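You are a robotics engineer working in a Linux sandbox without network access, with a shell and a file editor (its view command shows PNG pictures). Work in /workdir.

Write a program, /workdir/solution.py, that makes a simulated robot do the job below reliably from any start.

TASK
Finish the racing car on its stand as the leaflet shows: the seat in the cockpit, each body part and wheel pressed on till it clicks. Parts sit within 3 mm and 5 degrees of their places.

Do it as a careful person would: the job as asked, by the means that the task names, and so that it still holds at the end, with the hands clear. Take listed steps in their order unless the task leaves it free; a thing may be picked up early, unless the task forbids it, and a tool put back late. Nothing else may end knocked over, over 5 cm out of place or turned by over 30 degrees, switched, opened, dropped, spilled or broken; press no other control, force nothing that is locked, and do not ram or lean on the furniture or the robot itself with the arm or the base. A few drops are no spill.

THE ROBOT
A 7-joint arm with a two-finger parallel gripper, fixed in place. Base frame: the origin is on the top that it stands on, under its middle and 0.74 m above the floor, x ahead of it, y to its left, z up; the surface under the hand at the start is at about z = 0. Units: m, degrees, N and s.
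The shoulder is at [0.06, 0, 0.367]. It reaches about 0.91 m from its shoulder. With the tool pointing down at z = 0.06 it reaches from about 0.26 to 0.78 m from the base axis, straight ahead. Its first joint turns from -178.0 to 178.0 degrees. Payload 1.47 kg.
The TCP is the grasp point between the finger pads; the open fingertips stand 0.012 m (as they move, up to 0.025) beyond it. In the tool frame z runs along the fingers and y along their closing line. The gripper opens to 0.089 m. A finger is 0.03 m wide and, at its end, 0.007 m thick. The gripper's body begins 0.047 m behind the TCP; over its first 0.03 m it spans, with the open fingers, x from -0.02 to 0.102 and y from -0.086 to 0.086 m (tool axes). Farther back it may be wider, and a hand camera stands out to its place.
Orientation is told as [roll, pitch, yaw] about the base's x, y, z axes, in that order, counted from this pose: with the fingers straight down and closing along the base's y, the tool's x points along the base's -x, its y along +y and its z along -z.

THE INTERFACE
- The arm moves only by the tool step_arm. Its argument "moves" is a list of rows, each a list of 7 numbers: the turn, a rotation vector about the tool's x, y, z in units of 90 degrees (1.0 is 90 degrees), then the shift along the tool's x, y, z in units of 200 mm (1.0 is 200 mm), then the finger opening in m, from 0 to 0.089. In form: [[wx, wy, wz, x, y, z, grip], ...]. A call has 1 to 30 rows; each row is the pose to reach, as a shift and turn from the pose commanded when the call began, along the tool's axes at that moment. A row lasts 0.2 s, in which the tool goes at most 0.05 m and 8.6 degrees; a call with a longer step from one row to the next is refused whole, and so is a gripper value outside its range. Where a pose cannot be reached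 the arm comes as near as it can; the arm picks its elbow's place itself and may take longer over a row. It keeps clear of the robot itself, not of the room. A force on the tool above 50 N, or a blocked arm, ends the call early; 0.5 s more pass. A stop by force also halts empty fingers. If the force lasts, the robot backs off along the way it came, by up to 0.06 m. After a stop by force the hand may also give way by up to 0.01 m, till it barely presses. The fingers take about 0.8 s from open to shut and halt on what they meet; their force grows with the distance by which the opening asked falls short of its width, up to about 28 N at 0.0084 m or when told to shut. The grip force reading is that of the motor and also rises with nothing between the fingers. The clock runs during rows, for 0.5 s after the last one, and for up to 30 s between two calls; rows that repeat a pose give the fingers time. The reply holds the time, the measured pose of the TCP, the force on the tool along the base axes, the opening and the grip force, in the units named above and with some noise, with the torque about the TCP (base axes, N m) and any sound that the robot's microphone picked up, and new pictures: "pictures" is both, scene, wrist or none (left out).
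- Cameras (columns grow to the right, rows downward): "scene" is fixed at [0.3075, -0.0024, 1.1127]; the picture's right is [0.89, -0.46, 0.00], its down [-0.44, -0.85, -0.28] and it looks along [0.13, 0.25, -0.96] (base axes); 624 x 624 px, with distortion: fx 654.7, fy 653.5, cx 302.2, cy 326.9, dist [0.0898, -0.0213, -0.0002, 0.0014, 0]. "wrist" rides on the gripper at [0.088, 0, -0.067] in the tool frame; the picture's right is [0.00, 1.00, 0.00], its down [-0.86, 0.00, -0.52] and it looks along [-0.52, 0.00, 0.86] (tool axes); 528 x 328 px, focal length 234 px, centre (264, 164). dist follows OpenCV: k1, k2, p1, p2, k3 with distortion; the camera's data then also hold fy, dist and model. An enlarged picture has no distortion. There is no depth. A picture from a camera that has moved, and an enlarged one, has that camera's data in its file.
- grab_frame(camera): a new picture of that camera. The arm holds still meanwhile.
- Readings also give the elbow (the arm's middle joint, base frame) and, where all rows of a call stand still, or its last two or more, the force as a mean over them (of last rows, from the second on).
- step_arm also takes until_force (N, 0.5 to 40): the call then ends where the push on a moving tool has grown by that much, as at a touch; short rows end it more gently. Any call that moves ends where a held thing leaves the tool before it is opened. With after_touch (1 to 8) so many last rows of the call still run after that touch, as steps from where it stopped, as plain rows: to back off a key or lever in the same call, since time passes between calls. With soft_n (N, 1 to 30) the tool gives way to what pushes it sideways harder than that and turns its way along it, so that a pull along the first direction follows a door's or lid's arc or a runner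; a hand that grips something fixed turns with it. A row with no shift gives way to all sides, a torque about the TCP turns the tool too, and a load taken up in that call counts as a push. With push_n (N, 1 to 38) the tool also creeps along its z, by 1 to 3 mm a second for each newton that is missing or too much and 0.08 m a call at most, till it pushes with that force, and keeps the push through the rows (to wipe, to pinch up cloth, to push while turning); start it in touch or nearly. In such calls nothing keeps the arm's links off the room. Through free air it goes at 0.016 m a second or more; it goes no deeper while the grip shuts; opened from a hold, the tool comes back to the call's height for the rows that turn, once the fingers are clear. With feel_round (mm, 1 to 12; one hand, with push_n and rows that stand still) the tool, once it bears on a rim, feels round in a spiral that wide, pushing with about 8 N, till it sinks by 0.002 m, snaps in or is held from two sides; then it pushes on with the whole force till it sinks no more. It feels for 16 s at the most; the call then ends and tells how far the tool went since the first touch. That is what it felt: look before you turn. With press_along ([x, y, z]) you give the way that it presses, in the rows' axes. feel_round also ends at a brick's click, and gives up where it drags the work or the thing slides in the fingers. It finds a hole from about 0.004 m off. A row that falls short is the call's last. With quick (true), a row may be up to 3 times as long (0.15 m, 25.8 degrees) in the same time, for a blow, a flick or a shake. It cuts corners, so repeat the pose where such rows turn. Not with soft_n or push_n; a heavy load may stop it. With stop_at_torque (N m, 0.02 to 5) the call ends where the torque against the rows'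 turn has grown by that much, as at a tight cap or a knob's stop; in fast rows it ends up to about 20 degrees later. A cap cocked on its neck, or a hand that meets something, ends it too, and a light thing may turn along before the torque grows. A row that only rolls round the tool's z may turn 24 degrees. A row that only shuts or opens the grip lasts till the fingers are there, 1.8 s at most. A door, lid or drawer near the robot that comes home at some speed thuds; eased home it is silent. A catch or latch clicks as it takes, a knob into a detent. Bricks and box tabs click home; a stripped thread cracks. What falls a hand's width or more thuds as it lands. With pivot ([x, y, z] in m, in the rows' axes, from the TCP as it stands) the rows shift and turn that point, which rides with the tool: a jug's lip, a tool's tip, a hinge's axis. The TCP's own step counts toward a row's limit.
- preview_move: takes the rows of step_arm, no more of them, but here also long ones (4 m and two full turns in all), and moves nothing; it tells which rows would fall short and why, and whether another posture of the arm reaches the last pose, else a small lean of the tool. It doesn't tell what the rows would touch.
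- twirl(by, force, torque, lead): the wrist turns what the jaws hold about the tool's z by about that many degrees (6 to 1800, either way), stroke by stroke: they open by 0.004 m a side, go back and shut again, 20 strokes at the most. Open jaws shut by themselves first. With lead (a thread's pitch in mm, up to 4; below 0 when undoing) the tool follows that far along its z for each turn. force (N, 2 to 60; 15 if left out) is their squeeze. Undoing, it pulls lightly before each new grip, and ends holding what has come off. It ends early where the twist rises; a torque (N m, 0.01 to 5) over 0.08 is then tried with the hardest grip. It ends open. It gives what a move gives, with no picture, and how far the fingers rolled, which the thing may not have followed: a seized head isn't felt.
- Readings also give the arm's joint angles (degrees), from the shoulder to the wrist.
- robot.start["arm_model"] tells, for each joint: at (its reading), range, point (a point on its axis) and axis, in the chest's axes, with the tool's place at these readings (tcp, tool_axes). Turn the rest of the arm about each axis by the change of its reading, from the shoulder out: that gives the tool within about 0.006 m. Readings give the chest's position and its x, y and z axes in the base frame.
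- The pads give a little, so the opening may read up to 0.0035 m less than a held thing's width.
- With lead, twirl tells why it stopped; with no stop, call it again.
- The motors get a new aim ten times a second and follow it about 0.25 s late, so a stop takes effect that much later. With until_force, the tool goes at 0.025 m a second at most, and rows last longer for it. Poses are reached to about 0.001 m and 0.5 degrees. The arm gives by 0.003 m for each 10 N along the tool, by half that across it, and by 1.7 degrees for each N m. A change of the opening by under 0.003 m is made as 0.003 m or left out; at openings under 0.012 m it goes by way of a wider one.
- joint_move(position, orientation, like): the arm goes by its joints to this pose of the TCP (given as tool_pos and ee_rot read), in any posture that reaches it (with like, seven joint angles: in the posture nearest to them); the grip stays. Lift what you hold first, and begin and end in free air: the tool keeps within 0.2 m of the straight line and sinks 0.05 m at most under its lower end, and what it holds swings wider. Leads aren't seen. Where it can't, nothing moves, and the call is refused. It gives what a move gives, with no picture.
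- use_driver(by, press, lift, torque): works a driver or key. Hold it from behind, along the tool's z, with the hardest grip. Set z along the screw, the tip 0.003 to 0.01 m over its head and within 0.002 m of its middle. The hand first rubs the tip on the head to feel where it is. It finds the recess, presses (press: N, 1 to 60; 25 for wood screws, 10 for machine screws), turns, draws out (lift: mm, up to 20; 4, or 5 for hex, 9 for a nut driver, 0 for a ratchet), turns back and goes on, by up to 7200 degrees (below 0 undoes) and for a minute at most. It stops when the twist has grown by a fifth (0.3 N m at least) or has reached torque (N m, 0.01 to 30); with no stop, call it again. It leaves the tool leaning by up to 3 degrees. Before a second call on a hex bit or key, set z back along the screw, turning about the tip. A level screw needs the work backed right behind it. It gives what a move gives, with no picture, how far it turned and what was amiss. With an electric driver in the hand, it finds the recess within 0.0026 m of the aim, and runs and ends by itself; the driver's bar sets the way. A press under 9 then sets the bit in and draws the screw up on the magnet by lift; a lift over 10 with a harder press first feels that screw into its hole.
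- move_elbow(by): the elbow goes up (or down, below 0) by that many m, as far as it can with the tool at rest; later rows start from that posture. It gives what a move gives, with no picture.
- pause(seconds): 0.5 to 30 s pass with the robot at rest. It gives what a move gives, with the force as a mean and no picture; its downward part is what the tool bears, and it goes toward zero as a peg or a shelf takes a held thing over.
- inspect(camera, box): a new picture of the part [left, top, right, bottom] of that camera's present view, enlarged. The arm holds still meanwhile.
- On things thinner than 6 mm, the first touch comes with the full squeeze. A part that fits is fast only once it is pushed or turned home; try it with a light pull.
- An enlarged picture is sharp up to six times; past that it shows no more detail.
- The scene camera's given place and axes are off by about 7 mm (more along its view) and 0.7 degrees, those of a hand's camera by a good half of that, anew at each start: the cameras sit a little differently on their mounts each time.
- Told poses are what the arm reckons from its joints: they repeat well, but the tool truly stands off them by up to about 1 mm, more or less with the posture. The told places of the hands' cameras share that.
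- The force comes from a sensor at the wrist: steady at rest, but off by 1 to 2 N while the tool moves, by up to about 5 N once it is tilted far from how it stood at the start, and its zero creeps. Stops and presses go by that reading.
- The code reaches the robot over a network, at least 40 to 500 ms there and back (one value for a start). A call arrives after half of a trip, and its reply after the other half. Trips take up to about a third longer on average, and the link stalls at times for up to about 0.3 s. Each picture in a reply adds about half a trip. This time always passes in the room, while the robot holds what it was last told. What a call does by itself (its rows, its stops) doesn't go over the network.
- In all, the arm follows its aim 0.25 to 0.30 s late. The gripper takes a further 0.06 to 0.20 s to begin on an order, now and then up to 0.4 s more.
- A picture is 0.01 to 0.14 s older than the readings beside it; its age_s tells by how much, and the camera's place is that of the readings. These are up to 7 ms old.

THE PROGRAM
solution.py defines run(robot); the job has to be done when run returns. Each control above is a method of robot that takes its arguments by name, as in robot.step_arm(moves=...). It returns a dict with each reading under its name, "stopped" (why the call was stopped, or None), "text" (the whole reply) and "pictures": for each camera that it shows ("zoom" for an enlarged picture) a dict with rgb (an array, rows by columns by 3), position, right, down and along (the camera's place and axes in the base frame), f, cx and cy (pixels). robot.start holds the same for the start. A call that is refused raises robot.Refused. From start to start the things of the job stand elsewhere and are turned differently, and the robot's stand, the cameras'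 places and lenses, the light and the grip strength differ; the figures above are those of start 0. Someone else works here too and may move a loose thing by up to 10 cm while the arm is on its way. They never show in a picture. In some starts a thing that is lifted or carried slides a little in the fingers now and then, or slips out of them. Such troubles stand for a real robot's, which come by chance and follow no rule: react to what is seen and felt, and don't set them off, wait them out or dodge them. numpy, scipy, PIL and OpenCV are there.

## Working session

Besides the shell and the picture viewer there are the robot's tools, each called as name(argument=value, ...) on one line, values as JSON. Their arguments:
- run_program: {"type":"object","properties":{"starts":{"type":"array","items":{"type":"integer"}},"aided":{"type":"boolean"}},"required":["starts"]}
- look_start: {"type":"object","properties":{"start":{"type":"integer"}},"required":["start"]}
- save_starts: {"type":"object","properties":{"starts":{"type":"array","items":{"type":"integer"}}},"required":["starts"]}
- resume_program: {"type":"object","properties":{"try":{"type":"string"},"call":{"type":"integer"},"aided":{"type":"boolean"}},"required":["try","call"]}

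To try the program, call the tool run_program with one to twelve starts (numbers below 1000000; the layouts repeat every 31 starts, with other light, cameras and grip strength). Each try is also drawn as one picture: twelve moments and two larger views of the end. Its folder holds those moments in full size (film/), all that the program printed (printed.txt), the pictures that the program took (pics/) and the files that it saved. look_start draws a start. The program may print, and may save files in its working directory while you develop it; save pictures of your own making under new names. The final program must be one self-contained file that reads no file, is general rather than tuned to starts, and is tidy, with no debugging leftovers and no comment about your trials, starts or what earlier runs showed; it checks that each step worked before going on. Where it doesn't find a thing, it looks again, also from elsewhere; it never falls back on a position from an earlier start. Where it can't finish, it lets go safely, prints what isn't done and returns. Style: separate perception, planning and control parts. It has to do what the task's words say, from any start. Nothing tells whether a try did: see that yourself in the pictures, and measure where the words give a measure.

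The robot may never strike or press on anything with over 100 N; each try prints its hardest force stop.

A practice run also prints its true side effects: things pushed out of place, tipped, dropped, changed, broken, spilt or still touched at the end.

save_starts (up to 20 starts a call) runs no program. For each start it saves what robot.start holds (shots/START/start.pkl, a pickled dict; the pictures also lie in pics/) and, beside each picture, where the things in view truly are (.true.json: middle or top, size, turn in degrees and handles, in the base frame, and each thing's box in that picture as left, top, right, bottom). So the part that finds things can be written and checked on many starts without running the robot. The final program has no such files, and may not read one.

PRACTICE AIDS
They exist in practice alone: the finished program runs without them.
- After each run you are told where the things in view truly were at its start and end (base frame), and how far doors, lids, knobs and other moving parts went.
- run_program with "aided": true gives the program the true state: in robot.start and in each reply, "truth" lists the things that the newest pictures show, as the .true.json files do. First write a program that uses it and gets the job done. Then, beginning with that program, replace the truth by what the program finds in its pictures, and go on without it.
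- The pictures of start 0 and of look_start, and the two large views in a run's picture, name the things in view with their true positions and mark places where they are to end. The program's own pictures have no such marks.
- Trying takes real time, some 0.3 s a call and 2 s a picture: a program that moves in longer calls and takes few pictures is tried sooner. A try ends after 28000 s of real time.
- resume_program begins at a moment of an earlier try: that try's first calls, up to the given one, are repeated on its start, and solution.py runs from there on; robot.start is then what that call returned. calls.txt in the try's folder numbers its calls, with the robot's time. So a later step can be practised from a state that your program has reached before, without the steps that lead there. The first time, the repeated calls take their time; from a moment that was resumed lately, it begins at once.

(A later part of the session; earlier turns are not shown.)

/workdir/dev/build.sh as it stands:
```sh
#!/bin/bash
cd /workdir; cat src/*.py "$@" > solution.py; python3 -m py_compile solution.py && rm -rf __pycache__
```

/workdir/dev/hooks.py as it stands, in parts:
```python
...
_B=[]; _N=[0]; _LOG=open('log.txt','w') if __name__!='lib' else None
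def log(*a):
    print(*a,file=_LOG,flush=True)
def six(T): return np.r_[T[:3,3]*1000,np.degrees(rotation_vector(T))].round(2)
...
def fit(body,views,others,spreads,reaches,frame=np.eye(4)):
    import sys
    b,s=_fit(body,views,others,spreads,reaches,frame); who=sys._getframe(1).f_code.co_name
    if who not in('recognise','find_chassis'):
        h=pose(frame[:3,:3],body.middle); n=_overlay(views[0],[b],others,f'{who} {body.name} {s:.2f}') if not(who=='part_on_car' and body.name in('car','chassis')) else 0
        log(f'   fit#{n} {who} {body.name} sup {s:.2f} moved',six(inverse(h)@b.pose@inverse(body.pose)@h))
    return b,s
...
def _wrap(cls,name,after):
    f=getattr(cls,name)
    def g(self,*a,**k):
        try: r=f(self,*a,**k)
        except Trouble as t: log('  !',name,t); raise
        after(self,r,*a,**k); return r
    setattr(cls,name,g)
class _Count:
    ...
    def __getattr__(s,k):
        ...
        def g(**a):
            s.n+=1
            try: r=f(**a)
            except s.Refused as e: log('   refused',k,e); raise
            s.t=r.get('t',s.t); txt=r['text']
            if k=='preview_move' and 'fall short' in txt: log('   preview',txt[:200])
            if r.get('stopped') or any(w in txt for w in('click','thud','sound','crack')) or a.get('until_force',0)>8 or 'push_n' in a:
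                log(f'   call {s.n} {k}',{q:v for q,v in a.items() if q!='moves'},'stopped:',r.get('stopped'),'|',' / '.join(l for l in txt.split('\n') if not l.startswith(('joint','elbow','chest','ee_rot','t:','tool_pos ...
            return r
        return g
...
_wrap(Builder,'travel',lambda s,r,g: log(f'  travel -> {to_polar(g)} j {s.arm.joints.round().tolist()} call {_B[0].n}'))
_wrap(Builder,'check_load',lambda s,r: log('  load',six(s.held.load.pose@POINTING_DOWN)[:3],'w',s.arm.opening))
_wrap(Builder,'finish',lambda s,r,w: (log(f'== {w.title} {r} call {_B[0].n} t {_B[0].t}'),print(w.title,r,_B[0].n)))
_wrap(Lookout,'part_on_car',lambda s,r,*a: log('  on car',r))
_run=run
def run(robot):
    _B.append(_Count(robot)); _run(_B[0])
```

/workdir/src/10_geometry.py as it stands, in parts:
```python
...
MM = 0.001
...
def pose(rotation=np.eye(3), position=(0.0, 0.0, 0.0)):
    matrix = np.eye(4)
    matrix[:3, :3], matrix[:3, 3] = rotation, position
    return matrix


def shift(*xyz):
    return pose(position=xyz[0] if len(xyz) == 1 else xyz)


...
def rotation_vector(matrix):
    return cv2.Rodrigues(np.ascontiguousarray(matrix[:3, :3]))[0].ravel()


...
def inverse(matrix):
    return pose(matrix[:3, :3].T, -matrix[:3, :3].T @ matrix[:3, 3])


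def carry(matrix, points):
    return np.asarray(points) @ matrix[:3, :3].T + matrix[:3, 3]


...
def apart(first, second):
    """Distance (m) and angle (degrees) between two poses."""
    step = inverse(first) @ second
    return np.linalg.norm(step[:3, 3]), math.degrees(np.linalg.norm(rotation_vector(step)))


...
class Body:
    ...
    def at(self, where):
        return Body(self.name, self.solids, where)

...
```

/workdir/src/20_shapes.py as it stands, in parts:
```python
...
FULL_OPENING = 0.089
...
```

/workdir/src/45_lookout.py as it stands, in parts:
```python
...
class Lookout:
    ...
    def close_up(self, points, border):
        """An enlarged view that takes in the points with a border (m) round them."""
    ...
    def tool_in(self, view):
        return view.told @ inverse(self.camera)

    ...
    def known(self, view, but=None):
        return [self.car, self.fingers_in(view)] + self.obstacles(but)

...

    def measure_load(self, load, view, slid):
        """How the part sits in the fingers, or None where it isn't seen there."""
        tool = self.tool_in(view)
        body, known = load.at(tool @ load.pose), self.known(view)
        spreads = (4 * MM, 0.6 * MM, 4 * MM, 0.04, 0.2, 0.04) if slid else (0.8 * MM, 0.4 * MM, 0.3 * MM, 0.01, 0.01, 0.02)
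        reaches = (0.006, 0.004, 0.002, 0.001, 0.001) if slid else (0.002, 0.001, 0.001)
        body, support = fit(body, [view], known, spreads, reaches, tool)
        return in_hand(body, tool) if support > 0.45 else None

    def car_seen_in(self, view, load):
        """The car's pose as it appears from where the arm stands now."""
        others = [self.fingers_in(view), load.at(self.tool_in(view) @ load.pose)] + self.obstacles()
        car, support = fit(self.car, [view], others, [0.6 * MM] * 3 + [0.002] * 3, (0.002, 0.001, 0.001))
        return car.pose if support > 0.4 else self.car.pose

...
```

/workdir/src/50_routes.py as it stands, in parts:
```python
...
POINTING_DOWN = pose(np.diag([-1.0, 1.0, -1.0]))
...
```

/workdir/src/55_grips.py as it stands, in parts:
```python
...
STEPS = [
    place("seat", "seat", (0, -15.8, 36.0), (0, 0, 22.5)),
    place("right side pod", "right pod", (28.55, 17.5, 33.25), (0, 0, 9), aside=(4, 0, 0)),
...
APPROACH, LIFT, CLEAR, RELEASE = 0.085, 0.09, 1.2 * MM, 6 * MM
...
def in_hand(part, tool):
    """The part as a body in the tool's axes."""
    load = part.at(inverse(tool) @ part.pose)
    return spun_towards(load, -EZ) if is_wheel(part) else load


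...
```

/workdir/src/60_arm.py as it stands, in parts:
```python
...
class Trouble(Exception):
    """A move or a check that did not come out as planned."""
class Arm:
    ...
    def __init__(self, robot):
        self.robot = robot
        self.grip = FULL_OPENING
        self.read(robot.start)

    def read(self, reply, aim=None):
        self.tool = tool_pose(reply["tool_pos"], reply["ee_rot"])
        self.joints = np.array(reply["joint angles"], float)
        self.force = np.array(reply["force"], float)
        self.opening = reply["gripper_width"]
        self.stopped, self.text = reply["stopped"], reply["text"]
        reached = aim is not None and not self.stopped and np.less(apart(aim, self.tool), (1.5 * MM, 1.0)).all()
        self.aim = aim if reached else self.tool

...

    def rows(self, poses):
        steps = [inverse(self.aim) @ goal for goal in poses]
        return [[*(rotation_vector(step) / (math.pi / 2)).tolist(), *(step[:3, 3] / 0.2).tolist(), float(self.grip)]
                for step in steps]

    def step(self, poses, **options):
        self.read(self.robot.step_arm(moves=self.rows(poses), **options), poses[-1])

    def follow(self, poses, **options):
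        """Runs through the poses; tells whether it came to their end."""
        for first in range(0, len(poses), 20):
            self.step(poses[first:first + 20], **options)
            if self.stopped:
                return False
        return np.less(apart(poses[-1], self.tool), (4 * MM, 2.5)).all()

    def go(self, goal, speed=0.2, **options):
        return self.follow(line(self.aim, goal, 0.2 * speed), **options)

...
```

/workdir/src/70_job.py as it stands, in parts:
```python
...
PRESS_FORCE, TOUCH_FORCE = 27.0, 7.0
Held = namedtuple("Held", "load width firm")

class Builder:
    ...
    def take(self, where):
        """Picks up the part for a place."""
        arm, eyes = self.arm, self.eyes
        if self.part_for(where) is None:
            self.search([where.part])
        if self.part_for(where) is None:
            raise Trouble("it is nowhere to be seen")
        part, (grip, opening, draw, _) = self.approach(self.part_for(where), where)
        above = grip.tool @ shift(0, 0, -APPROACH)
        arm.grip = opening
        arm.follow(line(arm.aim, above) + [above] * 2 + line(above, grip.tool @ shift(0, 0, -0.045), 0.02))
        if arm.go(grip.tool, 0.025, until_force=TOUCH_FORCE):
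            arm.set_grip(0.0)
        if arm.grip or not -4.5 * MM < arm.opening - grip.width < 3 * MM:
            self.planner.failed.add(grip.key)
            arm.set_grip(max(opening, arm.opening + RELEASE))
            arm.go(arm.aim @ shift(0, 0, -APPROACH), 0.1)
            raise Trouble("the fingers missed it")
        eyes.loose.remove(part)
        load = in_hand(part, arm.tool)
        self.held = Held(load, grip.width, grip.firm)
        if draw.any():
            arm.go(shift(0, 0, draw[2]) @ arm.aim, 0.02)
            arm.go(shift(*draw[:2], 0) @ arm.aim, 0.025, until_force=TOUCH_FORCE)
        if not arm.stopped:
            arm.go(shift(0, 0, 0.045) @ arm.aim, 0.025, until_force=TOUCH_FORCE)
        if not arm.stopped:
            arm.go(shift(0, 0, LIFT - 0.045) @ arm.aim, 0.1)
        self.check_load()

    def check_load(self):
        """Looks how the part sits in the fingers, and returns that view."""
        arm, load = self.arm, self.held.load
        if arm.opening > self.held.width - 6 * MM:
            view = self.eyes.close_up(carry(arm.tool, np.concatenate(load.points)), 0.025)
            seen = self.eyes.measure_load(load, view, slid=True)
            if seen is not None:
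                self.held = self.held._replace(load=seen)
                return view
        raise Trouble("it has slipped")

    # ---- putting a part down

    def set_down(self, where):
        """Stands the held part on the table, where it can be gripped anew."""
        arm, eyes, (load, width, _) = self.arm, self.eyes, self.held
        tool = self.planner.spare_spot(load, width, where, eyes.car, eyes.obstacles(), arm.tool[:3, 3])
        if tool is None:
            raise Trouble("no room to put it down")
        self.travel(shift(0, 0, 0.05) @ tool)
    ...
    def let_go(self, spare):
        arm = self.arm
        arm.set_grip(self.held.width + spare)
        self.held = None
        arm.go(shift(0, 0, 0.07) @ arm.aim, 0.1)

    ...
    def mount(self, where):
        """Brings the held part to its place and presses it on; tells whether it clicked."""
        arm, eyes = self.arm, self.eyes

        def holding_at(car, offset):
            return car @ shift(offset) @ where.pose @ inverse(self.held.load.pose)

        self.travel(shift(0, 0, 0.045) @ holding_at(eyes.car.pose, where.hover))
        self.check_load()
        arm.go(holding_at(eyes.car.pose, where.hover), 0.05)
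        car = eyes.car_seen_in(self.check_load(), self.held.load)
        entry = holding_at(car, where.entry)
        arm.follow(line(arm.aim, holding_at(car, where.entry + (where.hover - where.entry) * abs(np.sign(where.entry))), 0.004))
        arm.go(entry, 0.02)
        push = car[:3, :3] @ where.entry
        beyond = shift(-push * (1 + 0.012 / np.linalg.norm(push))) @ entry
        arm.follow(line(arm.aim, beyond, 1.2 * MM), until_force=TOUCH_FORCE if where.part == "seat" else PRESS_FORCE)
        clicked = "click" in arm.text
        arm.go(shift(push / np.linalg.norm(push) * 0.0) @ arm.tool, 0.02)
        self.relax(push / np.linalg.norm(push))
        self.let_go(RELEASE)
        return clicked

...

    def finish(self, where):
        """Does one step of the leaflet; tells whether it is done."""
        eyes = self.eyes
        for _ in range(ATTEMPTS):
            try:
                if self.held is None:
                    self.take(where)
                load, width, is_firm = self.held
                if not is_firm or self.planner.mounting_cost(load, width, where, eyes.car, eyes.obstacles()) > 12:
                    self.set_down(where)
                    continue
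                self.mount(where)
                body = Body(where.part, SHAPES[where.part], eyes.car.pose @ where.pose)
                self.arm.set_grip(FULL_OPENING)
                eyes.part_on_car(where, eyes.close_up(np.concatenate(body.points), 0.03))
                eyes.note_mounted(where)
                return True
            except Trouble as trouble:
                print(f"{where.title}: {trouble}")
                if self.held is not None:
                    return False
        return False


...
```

View /workdir/v/a.png

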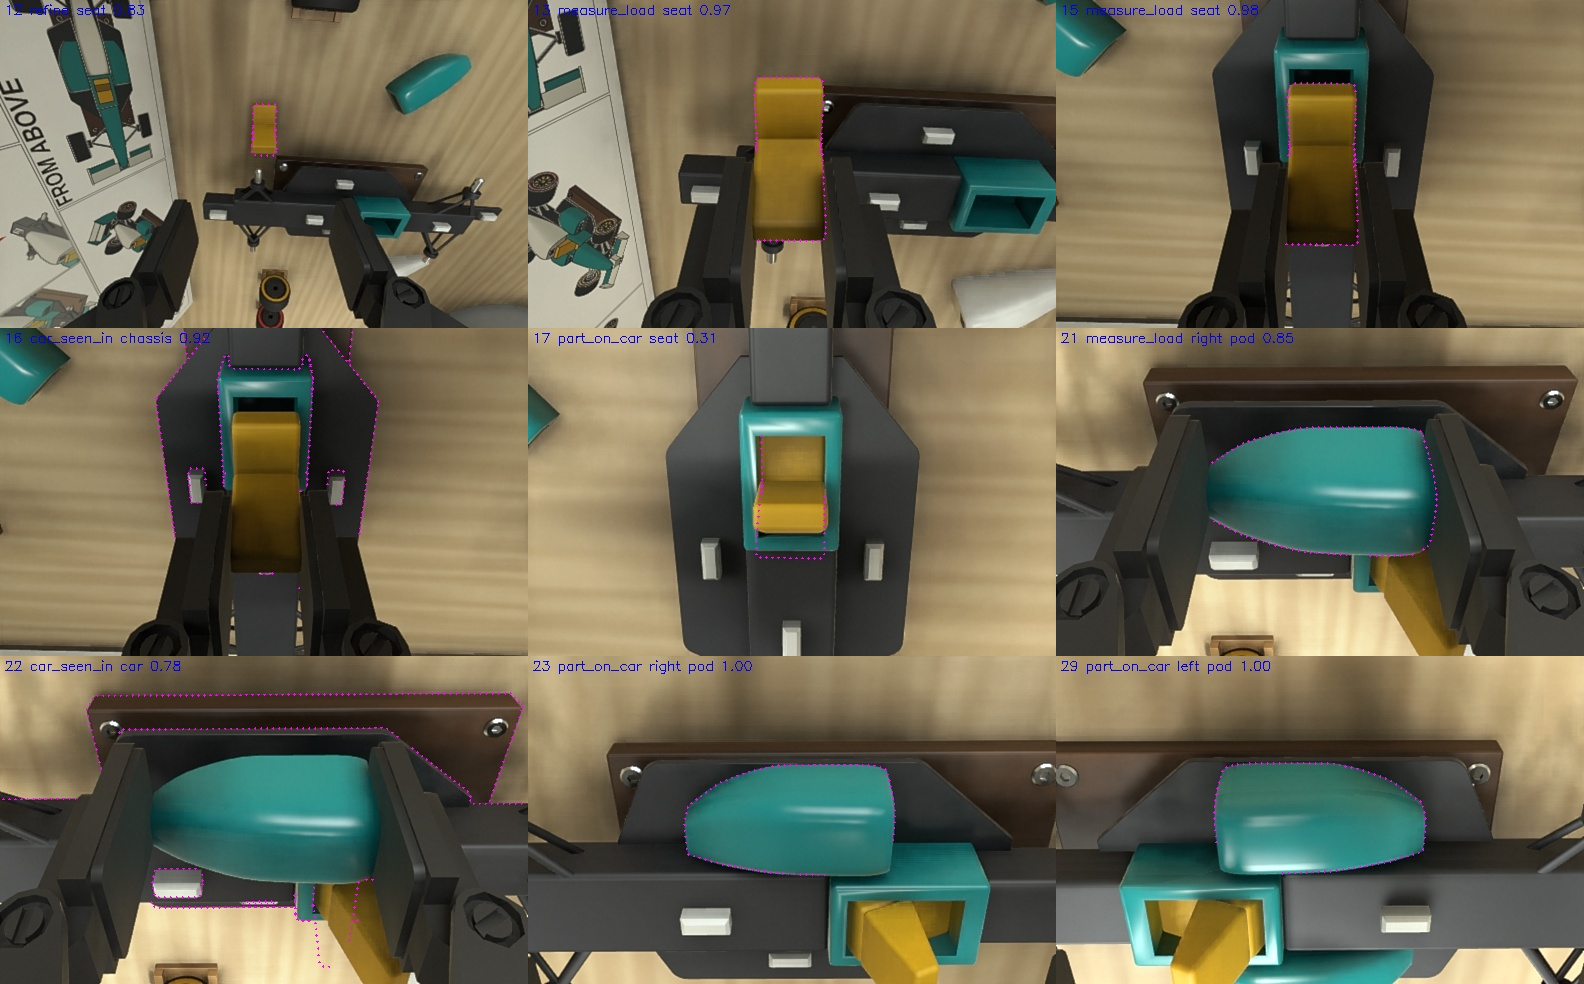

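```bash
cd /workdir && python3 - <<'E'
s=open('src/60_arm.py').read()
a=s.index('    def rows('); b=s.index('    def step(')
s=s[:a]+'''    def rows(self, poses):
        rows, last = [], np.zeros(3)
        for goal in poses:
            step = inverse(self.aim) @ goal
            vector = rotation_vector(step)
            if vector @ last < -1:
                vector *= 1 - 2 * math.pi / np.linalg.norm(vector)
            rows.append([*(vector / (math.pi / 2)).tolist(), *(step[:3, 3] / 0.2).tolist(), float(self.grip)])
            last = vector
        return rows

'''+s[b:]
s=s.replace('''        self.stopped, self.text = reply["stopped"], reply["text"]
''','''        self.stopped = reply["stopped"]
        self.clicks += any(line.startswith("heard") and ("snap" in line or "click" in line)
                           for line in reply["text"].splitlines())
''').replace("        self.grip = FULL_OPENING\n        self.read","        self.grip, self.clicks = FULL_OPENING, 0\n        self.read")
open('src/60_arm.py','w').write(s)

s=open('src/45_lookout.py').read()
a=s.index('    def measure_load('); b=s.index('    def car_seen_in(')
s=s[:a]+'''    def load_in(self, view, load, spreads, reaches):
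        """A part in the fingers fitted to a view, in the tool's axes, with the share of its outline that shows."""
        tool = self.tool_in(view)
        body, support = fit(load.at(tool @ load.pose), [view], self.known(view), spreads, reaches, tool)
        return in_hand(body, tool), support

'''+s[b:]
open('src/45_lookout.py','w').write(s)

s=open('src/70_job.py').read()
s=s.replace('''        load = in_hand(part, arm.tool)
        self.held = Held(load, grip.width, grip.firm)
''','''        load = in_hand(part, arm.tool)
        load, support = eyes.load_in(self.view_of(load), load, JUST_GRIPPED, (0.003, 0.0015, 0.001, 0.001))
        self.held = Held(load, grip.width, grip.firm)
''').replace('''            arm.go(shift(0, 0, LIFT - 0.045) @ arm.aim, 0.1)
        self.check_load()
''','''            arm.go(shift(0, 0, LIFT - 0.045) @ arm.aim, 0.1)
''')
a=s.index('    def check_load('); b=s.index('    # ---- putting')
s=s[:a]+'''    def view_of(self, load):
        return self.eyes.close_up(carry(self.arm.tool, np.concatenate(load.points)), 0.025)

    def check_load(self):
        """Looks whether the part still sits in the fingers as it did, and returns that view."""
        arm, eyes, load = self.arm, self.eyes, self.held.load
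        if arm.opening > self.held.width - 6 * MM:
            view = self.view_of(load)
            seen, support = eyes.load_in(view, load, JUST_GRIPPED, (0.002, 0.001, 0.001))
            if support > 0.6 and np.less(apart(seen.pose, load.pose), (0.6 * MM, 1.0)).all():
                return view
            seen, support = eyes.load_in(view, load, SLID, (0.008, 0.005, 0.003, 0.0015, 0.001, 0.001))
            if support > 0.45:
                self.held = self.held._replace(load=seen)
                return view
        raise Trouble("it has slipped")

'''+s[b:]
s=s.replace('''Held = namedtuple''','''JUST_GRIPPED = (2 * MM, 1.5 * MM, 0.15 * MM, 0.004, 0.003, 0.04)
SLID = (3 * MM, 0.3 * MM, 3 * MM, 0.01, 0.1, 0.01)
Held = namedtuple''')
a=s.index("        entry = holding_at(car, where.entry)"); b=s.index("    def finish(")
s=s[:a]+'''        entry, home = holding_at(car, where.entry), holding_at(car, np.zeros(3))
        inward = car[:3, :3] @ -where.entry / np.linalg.norm(where.entry)
        arm.follow(line(arm.aim, shift(-4 * MM * inward) @ entry, 2 * MM) + line(shift(-4 * MM * inward) @ entry, entry, 2 * MM))
        clicks = arm.clicks
        arm.follow(line(arm.aim, shift(0.008 * inward) @ home, 1.5 * MM), until_force=5.0)
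        print(where.title, "touch at", ((arm.tool - home)[:3, 3] @ car[:3, :3] / MM).round(2), arm.clicks - clicks)
        if where.part != "seat" and arm.clicks == clicks:
            arm.follow(line(arm.aim, shift(0.016 * inward) @ arm.aim, 1.0 * MM), until_force=PRESS_FORCE)
            print(where.title, "pressed to", ((arm.tool - home)[:3, 3] @ car[:3, :3] / MM).round(2), arm.clicks - clicks)
        self.let_go(RELEASE)
        return arm.clicks > clicks

'''+s[b:]
open('src/70_job.py','w').write(s)
s=open('src/55_grips.py').read()
s=s.replace('(0, -15.8, 36.0), (0, 0, 22.5)','(0, -15.8, 38.0), (0, 0, 20.5)')
open('src/55_grips.py','w').write(s)
s=open('dev/hooks.py').read()
s=s.replace("""' / '.join(l for l in txt.split('\\n') if not l.startswith(('joint','elbow','chest','ee_rot','t:','tool_pos'))),r['tool_pos'])""","""' / '.join(l for l in txt.split('\\n') if not l.startswith(('joint','elbow','chest','ee_rot','t:','tool_pos','stopped','moment','finger'))))""").replace("'stopped:',r.get('stopped'),","(r.get('stopped') or '')[:60],").replace("('click','thud','sound','crack')","('heard',)")
s=s.replace("_wrap(Builder,'check_load',lambda s,r: log('  load',six(s.held.load.pose@POINTING_DOWN)[:3],'w',s.arm.opening))\n","")
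s=s.replace("_run=run\n","_print=print\ndef print(*a,**k):\n    if 'file' not in k: _print('>>',*a,file=_LOG,flush=True)\n    _print(*a,**k)\n_run=run\n").replace("(log(f'== {w.title} {r} call {_B[0].n} t {_B[0].t}'),print(w.title,r,_B[0].n))","log(f'== {w.title} {r} call {_B[0].n} t {_B[0].t}')")
open('dev/hooks.py','w').write(s)
E
dev/build.sh dev/hooks.py
```

```text
(no output)
```

run_program(starts=[14])

```text
start 14: the program ran to its end; ended at 417 s after 317 calls; force stops 0; side effects: none; picture: runs/012_start14/film.png
truly, at the start (base frame, m): racing seat middle [0.407, -0.389, 0.018], turned 3.0 degrees; nose cone middle [0.265, -0.619, 0.009], turned -31.0 degrees; left side pod middle [0.278, -0.436, 0.012], turned 132.0 degrees; right side pod middle [0.446, -0.532, 0.012], turned -73.0 degrees; engine cowl middle [0.224, -0.198, 0.018], turned 105.0 degrees; tail spoiler middle [0.308, -0.522, 0.021], turned 80.0 degrees; yellow-ringed slick tyre middle [0.375, -0.156, 0.024], turned -90.0 degrees; red-ringed slick tyre middle [0.375, -0.08, 0.024], turned -90.0 degrees; yellow-ringed slick tyre middle [0.375, -0.484, 0.024], turned -90.0 degrees; red-ringed slick tyre middle [0.375, -0.56, 0.024], turned -90.0 degrees; car leaflet middle [0.59, -0.298, 0.133], turned -90.0 degrees
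truly, at the end (base frame, m): racing seat middle [0.299, -0.324, 0.066], turned 137.0 degrees; front aerofoil middle [0.184, -0.32, 0.041], turned -90.0 degrees; nose cone middle [0.226, -0.32, 0.059], turned -89.0 degrees; left side pod middle [0.334, -0.291, 0.046], turned -90.0 degrees; right side pod middle [0.333, -0.348, 0.047], turned -89.0 degrees; engine cowl middle [0.371, -0.321, 0.074], turned -90.0 degrees; tail spoiler middle [0.443, -0.32, 0.071], turned -90.0 degrees; yellow-ringed slick tyre middle [0.233, -0.268, 0.05], turned 40.0 degrees; red-ringed slick tyre middle [0.409, -0.269, 0.05], turned 71.0 degrees; yellow-ringed slick tyre middle [0.233, -0.372, 0.05], turned 3.0 degrees; red-ringed slick tyre middle [0.409, -0.371, 0.05], turned 36.0 degrees; car leaflet middle [0.59, -0.298, 0.133], turned -90.0 degrees; gear spacer middle [0.285, 0.102, 0.004], turned -90.0 degrees
seat touch at [ 0.32 -0.04 17.85] 0
right side pod touch at [0.06 0.73 0.94] 0
right side pod pressed to [ 0.26  0.63 -0.36] 0
left side pod touch at [ 0.49 -0.89  7.08] 0
left side pod pressed to [-0.22  0.4   0.18] 1
engine cowl touch at [ 0.62 -0.21  7.89] 0
engine cowl pressed to [ 0.22 -0.41  7.49] 0
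front aerofoil: the fingers missed it
front aerofoil touch at [-1.14 -0.04  4.59] 0
front aerofoil pressed to [-1.04 -0.24  0.09] 1
nose cone touch at [1.02 0.01 1.51] 0
nose cone pressed to [ 1.32 -0.29 -0.19] 1
tail spoiler touch at [-0.32  0.59  1.83] 0
tail spoiler pressed to [-0.51  0.79  0.43] 1
right front wheel touch at [ 9.6   0.41 -0.11] 0
right front wheel pressed to [1.3  0.32 0.29] 0
left front wheel touch at [-11.81   0.23  -0.73] 0
left front wheel pressed to [-2.31  0.41 -2.02] 0
right rear wheel touch at [ 9.25  0.18 -0.75] 0
right rear wheel pressed to [ 0.45  0.6  -0.25] 0
left rear wheel touch at [-9.83  0.77 -1.06] 0
left rear wheel pressed to [-1.43  0.65 -1.06] 0
```

```bash
cd /workdir && cut -c1-210 runs/012_start14/log.txt | grep -v -e "rec#" -e travel -e "pick" -e "fit#0" | sed 's/step_arm//; s/stopped in //; s/the force on the tool changed by as much as w*//; s/gripper_width/w/; s/moved//' | head -150
```

```text
calibrate True [ 0.45 -0.47 -1.51 -0.42  0.02  0.31] [ 315.41 -319.52    0.08    0.02    0.01  -89.88]
   fit#13 refine seat sup 0.99  [-0.03  0.61 -0.08  0.02  0.01 -0.6 ]
   fit#14 load_in seat sup 0.98  [ 0.93 -0.13 -0.03  0.01  0.01  0.22]
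   fit#15 load_in seat sup 0.90  [ 0.3  -0.05 -0.04  0.01  0.01 -0.11]
   fit#16 load_in seat sup 0.94  [ 0.31 -0.12 -0.04 -0.    0.01  0.2 ]
   fit#17 car_seen_in chassis sup 0.92  [ 0.18 -0.36  0.12  0.02 -0.04 -0.03]
   call 57  {'until_force': 5.0} row 4: the force on the tool changed by as much a | force: [0.5, -0.1, 0.6] / w: 0.02
>> seat touch at [ 0.32 -0.04 17.85] 0
   fit#18 part_on_car seat sup 0.29  [ 0.08 -0.14 -0.65  0.11  0.1  -0.22]
  on car (inf, inf)
== seat True call 61 t 65.5
   fit#19 refine right pod sup 1.00  [ 0.06 -0.4  -0.12  0.    0.01 -0.1 ]
   fit#20 load_in right pod sup 0.88  [ 0.53  0.28  0.02 -0.02  0.   -0.27]
   fit#21 load_in right pod sup 0.98  [ 0.05 -0.05 -0.02 -0.04 -0.    0.19]
   fit#22 load_in right pod sup 0.84  [ 0.21 -0.07 -0.01 -0.03 -0.   -0.24]
   fit#23 car_seen_in car sup 0.77  [-0.15 -0.52  0.54  0.07 -0.05 -0.03]
   call 79  {'until_force': 5.0} row 8: the force on the tool changed by as much a | force: [0.2, -0.4, 1.0] / w: 0.0568
>> right side pod touch at [0.06 0.73 0.94] 0
   call 80  {'until_force': 27.0} row 15: the force on the tool changed by as much  | force: [-0.2, -0.8, 2.7] / w: 0.0568
>> right side pod pressed to [ 0.26  0.63 -0.36] 0
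   fit#24 part_on_car right pod sup 0.99  [ 0.35 -0.06  2.12  0.43 -0.91  0.39]
  on car (np.float64(0.0021865614269875686), 1.076507451492556)
== right side pod True call 84 t 97.2
   fit#25 refine left pod sup 1.00  [-0.35 -0.31 -0.14  0.02 -0.01  0.05]
   fit#26 load_in left pod sup 0.82  [ 0.75 -0.32  0.01 -0.01 -0.    0.76]
   fit#27 load_in left pod sup 0.75  [-0.04  0.   -0.   -0.   -0.    0.47]
   fit#28 load_in left pod sup 0.77  [ 0.    0.   -0.    0.   -0.    0.55]
   fit#29 car_seen_in car sup 0.73  [ 0.51  0.23  0.22 -0.1  -0.05  0.03]
   call 104  {'until_force': 5.0} row 3: the force on the tool changed by as much a | force: [-0.2, 0.0, -0.2] / w: 0.0573
>> left side pod touch at [ 0.49 -0.89  7.08] 0
   call 105  {'until_force': 27.0}  | force: [-4.3, 7.9, 23.3] / w: 0.0573 / heard: snap
>> left side pod pressed to [-0.22  0.4   0.18] 1
   fit#30 part_on_car left pod sup 1.00  [-0.52  0.15  1.07  0.27  0.88 -0.21]
  on car (np.float64(0.0012970157262915773), 0.944593172984677)
== left side pod True call 109 t 131.3
   fit#31 refine cowl sup 0.93  [ 1.04  0.18 -0.21  0.    0.01 -0.01]
   fit#32 load_in cowl sup 0.91  [-0.31 -0.06  0.01 -0.    0.03 -0.12]
   fit#33 load_in cowl sup 0.90  [ 1.11 -0.06 -0.04  0.    0.01  0.23]
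   fit#34 load_in cowl sup 0.90  [ 1.17 -0.04 -1.51 -0.    0.2   0.18]
   fit#35 load_in cowl sup 0.92  [0.05 0.   0.04 0.   0.04 0.02]
   fit#36 car_seen_in car sup 0.93  [ 0.32 -0.48  0.11  0.02 -0.01 -0.03]
   call 129  {'until_force': 5.0} row 4: the force on the tool changed by as much a | force: [0.0, -0.2, 0.6] / w: 0.0283
>> engine cowl touch at [ 0.62 -0.21  7.89] 0
   call 130  {'until_force': 27.0} row 13: the force on the tool changed by as much  | force: [0.0, 0.0, 0.2] / w: 0.0283
>> engine cowl pressed to [ 0.22 -0.41  7.49] 0
   fit#37 part_on_car cowl sup 0.84  [ 0.65 -0.9   6.43 -2.06 -0.57  0.  ]
  on car (np.float64(0.00667686371008142), 2.1379928538101383)
== engine cowl True call 134 t 169.9
   fit#38 refine aerofoil sup 0.93  [-0.29 -0.71  0.07 -0.03 -0.02 -0.07]
>> front aerofoil: the fingers missed it
   fit#39 refine aerofoil sup 0.00  [ 2.14 -0.26  0.   -0.    0.   -2.98]
   fit#41 refine aerofoil sup 0.91  [ 0.11  0.59  0.06 -0.02 -0.02  0.14]
   fit#42 load_in aerofoil sup 0.86  [ 0.16 -0.39  0.01  0.01  0.04 -1.32]
   fit#43 load_in aerofoil sup 0.68  [ 0.02  0.06 -0.05  0.01 -0.03 -0.1 ]
   fit#44 load_in aerofoil sup 0.72  [-0.    0.05 -0.03 -0.   -0.02 -0.15]
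   fit#45 car_seen_in car sup 0.75  [ 0.69 -0.52  0.09 -0.   -0.02 -0.02]
   call 168  {'until_force': 5.0} row 5: the force on the tool changed by as much a | force: [-0.5, -0.4, -0.2] / w: 0.0228
>> front aerofoil touch at [-1.14 -0.04  4.59] 0
   call 169  {'until_force': 27.0} row 11: the force on the tool changed by as much  | force: [-2.1, 0.1, 1.4] / w: 0.0228 / heard: snap
>> front aerofoil pressed to [-1.04 -0.24  0.09] 1
   fit#46 part_on_car aerofoil sup 0.90  [-0.44 -0.04  0.81 -0.85  0.17  0.23]
  on car (np.float64(0.000945519088881882), 0.8954521885974451)
== front aerofoil True call 173 t 220.9
   fit#47 refine nose sup 0.96  [-0.45  0.61  0.01 -0.   -0.    0.34]
   fit#49 load_in nose sup 0.82  [ 0.82  0.25 -0.    0.   -0.01 -0.63]
   fit#50 load_in nose sup 0.77  [ 0.19 -0.19 -0.05 -0.01 -0.03  0.14]
   fit#51 load_in nose sup 0.77  [ 0.45 -0.19 -0.05 -0.01 -0.04  0.15]
   fit#52 car_seen_in car sup 0.91  [-0.21  0.91  0.15 -0.03  0.    0.13]
   call 194  {'until_force': 5.0} row 7: the force on the tool changed by as much a | force: [0.0, -1.3, 0.2] / w: 0.026
>> nose cone touch at [1.02 0.01 1.51] 0
   call 195  {'until_force': 27.0} row 12: the force on the tool changed by as much  | force: [0.1, -2.6, 0.5] / w: 0.026 / heard: snap
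>> nose cone pressed to [ 1.32 -0.29 -0.19] 1
   fit#53 part_on_car nose sup 0.82  [ 0.61 -0.48  0.58 -0.02  0.1   0.03]
  on car (np.float64(0.0009625458582789686), 0.10401782758638758)
== nose cone True call 199 t 256.6
   fit#54 refine spoiler sup 0.90  [ 0.9   0.11  0.1  -0.03 -0.15 -0.18]
   fit#55 load_in spoiler sup 0.62  [ 0.91  0.55  0.11  0.02  0.04 -0.03]
   fit#56 load_in spoiler sup 0.71  [-0.13 -0.1   0.15 -0.05  0.03 -0.17]
   fit#57 load_in spoiler sup 0.79  [-0.19 -0.09  0.17 -0.02 -0.06 -0.05]
   fit#58 car_seen_in car sup 0.69  [ 0.44 -0.99  0.21  0.05  0.02  0.04]
   call 219  {'until_force': 5.0} row 8: the force on the tool changed by as much a | force: [0.0, -0.2, 0.6] / w: 0.0568
>> tail spoiler touch at [-0.32  0.59  1.83] 0
   call 220  {'until_force': 27.0} row 15: the force on the tool changed by as much  | force: [0.2, -0.1, 0.7] / w: 0.0568 / heard: snap
>> tail spoiler pressed to [-0.51  0.79  0.43] 1
   fit#59 part_on_car spoiler sup 0.86  [-0.04  0.22  0.9  -0.18 -0.28  0.4 ]
  on car (np.float64(0.0009204279419313604), 0.5202756918807651)
== tail spoiler True call 224 t 291.8
   fit#60 refine front wheel sup 0.68  [-1.42 -0.71 -0.22 -0.05 -0.    1.12]
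   fit#61 load_in front wheel sup 0.71  [-0.55 -0.36 -0.1   0.    0.17 -0.1 ]
   fit#62 load_in front wheel sup 0.91  [ 0.64 -0.05 -0.2   0.    0.23  0.22]
   fit#63 load_in front wheel sup 0.90  [ 1.52 -0.03 -0.79 -0.    1.57  0.08]
   fit#64 load_in front wheel sup 0.88  [-0.01 -0.01 -0.   -0.   -0.02  0.07]
   fit#65 car_seen_in car sup 0.68  [ 0.   -0.09  0.29 -0.04 -0.01  0.  ]
   call 243  {'until_force': 5.0} row 7: the force on the tool changed by as much a | force: [-0.1, -0.2, -0.6] / w: 0.0416
>> right front wheel touch at [ 9.6   0.41 -0.11] 0
   call 244  {'until_force': 27.0}  | force: [2.4, -13.5, -7.6] / w: 0.0416
>> right front wheel pressed to [1.3  0.32 0.29] 0
   fit#66 part_on_car front wheel sup 0.97  [ 1.29  0.01  0.02  0.    0.56 -0.34]
  on car (np.float64(0.0012923948617027347), 0.6569150655402912)
== right front wheel True call 248 t 323.5
   fit#67 refine front wheel sup 0.81  [-1.16  0.48 -0.87  0.09 -0.   -0.04]
   fit#68 load_in front wheel sup 0.80  [-0.45 -1.09 -0.18 -0.    0.12 -0.02]
   fit#69 load_in front wheel sup 0.81  [ 0.25 -0.05 -0.2  -0.    0.1   0.19]
   fit#70 load_in front wheel sup 0.79  [ 0.22 -0.05 -0.19 -0.    0.08  0.15]
   fit#71 car_seen_in car sup 0.95  [-0.02 -0.26  0.24  0.02  0.01  0.01]
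   call 266  {'until_force': 5.0} row 6: the force on the tool changed by as much a | force: [0.0, 1.1, -1.4] / w: 0.0416
>> left front wheel touch at [-11.81   0.23  -0.73] 0
   call 267  {'until_force': 27.0}  | force: [2.0, 11.0, -1.4] / w: 0.0416
>> left front wheel pressed to [-2.31  0.41 -2.02] 0
   fit#72 part_on_car front wheel sup 0.96  [-1.28 -0.04 -0.02  0.09 -0.51  0.25]
  on car (np.float64(0.0012849959921870848), 0.568452816620935)
== left front wheel True call 271 t 353.4
   fit#73 refine rear wheel sup 0.80  [-0.23  1.01  0.1  -0.01  0.    0.  ]
   fit#74 load_in rear wheel sup 0.93  [ 0.39 -0.27 -0.19 -0.    0.13 -0.2 ]
   fit#75 load_in rear wheel sup 0.92  [ 0.3   0.01 -0.19  0.    0.13  0.03]
   fit#76 load_in rear wheel sup 0.90  [ 0.3   0.05 -0.14 -0.    0.16 -0.11]
   fit#77 car_seen_in car sup 0.53  [-0.24 -0.23  0.08 -0.02 -0.01  0.  ]
   call 289  {'until_force': 5.0} row 7: the force on the tool changed by as much a | force: [0.9, -0.7, -0.6] / w: 0.0416
>> right rear wheel touch at [ 9.25  0.18 -0.75] 0
   call 290  {'until_force': 27.0}  | force: [5.2, -12.4, -6.5] / w: 0.0416
>> right rear wheel pressed to [ 0.45  0.6  -0.25] 0
   fit#78 part_on_car rear wheel sup 0.97  [ 1.67 -0.12 -0.16 -0.04  0.91 -0.45]
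  on car (np.float64(0.0016866033834674263), 1.0195197780759386)
== right rear wheel True call 294 t 385.6
   fit#79 refine rear wheel sup 0.94  [-0.42  0.1  -0.03 -0.02 -0.    0.03]
   fit#80 load_in rear wheel sup 0.95  [-0.33 -0.39 -0.23  0.    0.15 -0.08]
   fit#81 load_in rear wheel sup 0.90  [ 0.33  0.01 -0.21  0.01  0.13  0.02]
   fit#82 load_in rear wheel sup 0.88  [ 0.26 -0.   -0.2   0.    0.1   0.03]
   fit#83 car_seen_in car sup 0.81  [-0.17 -0.46  0.18 -0.04 -0.03  0.  ]
   call 312  {'until_force': 5.0} row 7: the force on the tool changed by as much a | force: [0.5, -0.4, -0.6] / w: 0.0416
>> left rear wheel touch at [-9.83  0.77 -1.06] 0
   call 313  {'until_force': 27.0}  | force: [0.4, 12.7, 1.5] / w: 0.0416
>> left rear wheel pressed to [-1.43  0.65 -1.06] 0
   fit#84 part_on_car rear wheel sup 0.96  [-0.54 -0.27  0.36  0.13 -0.26  0.43]
  on car (np.float64(0.0007048045482835518), 0.5038360583304068)
== left rear wheel True call 317 t 416.8
```

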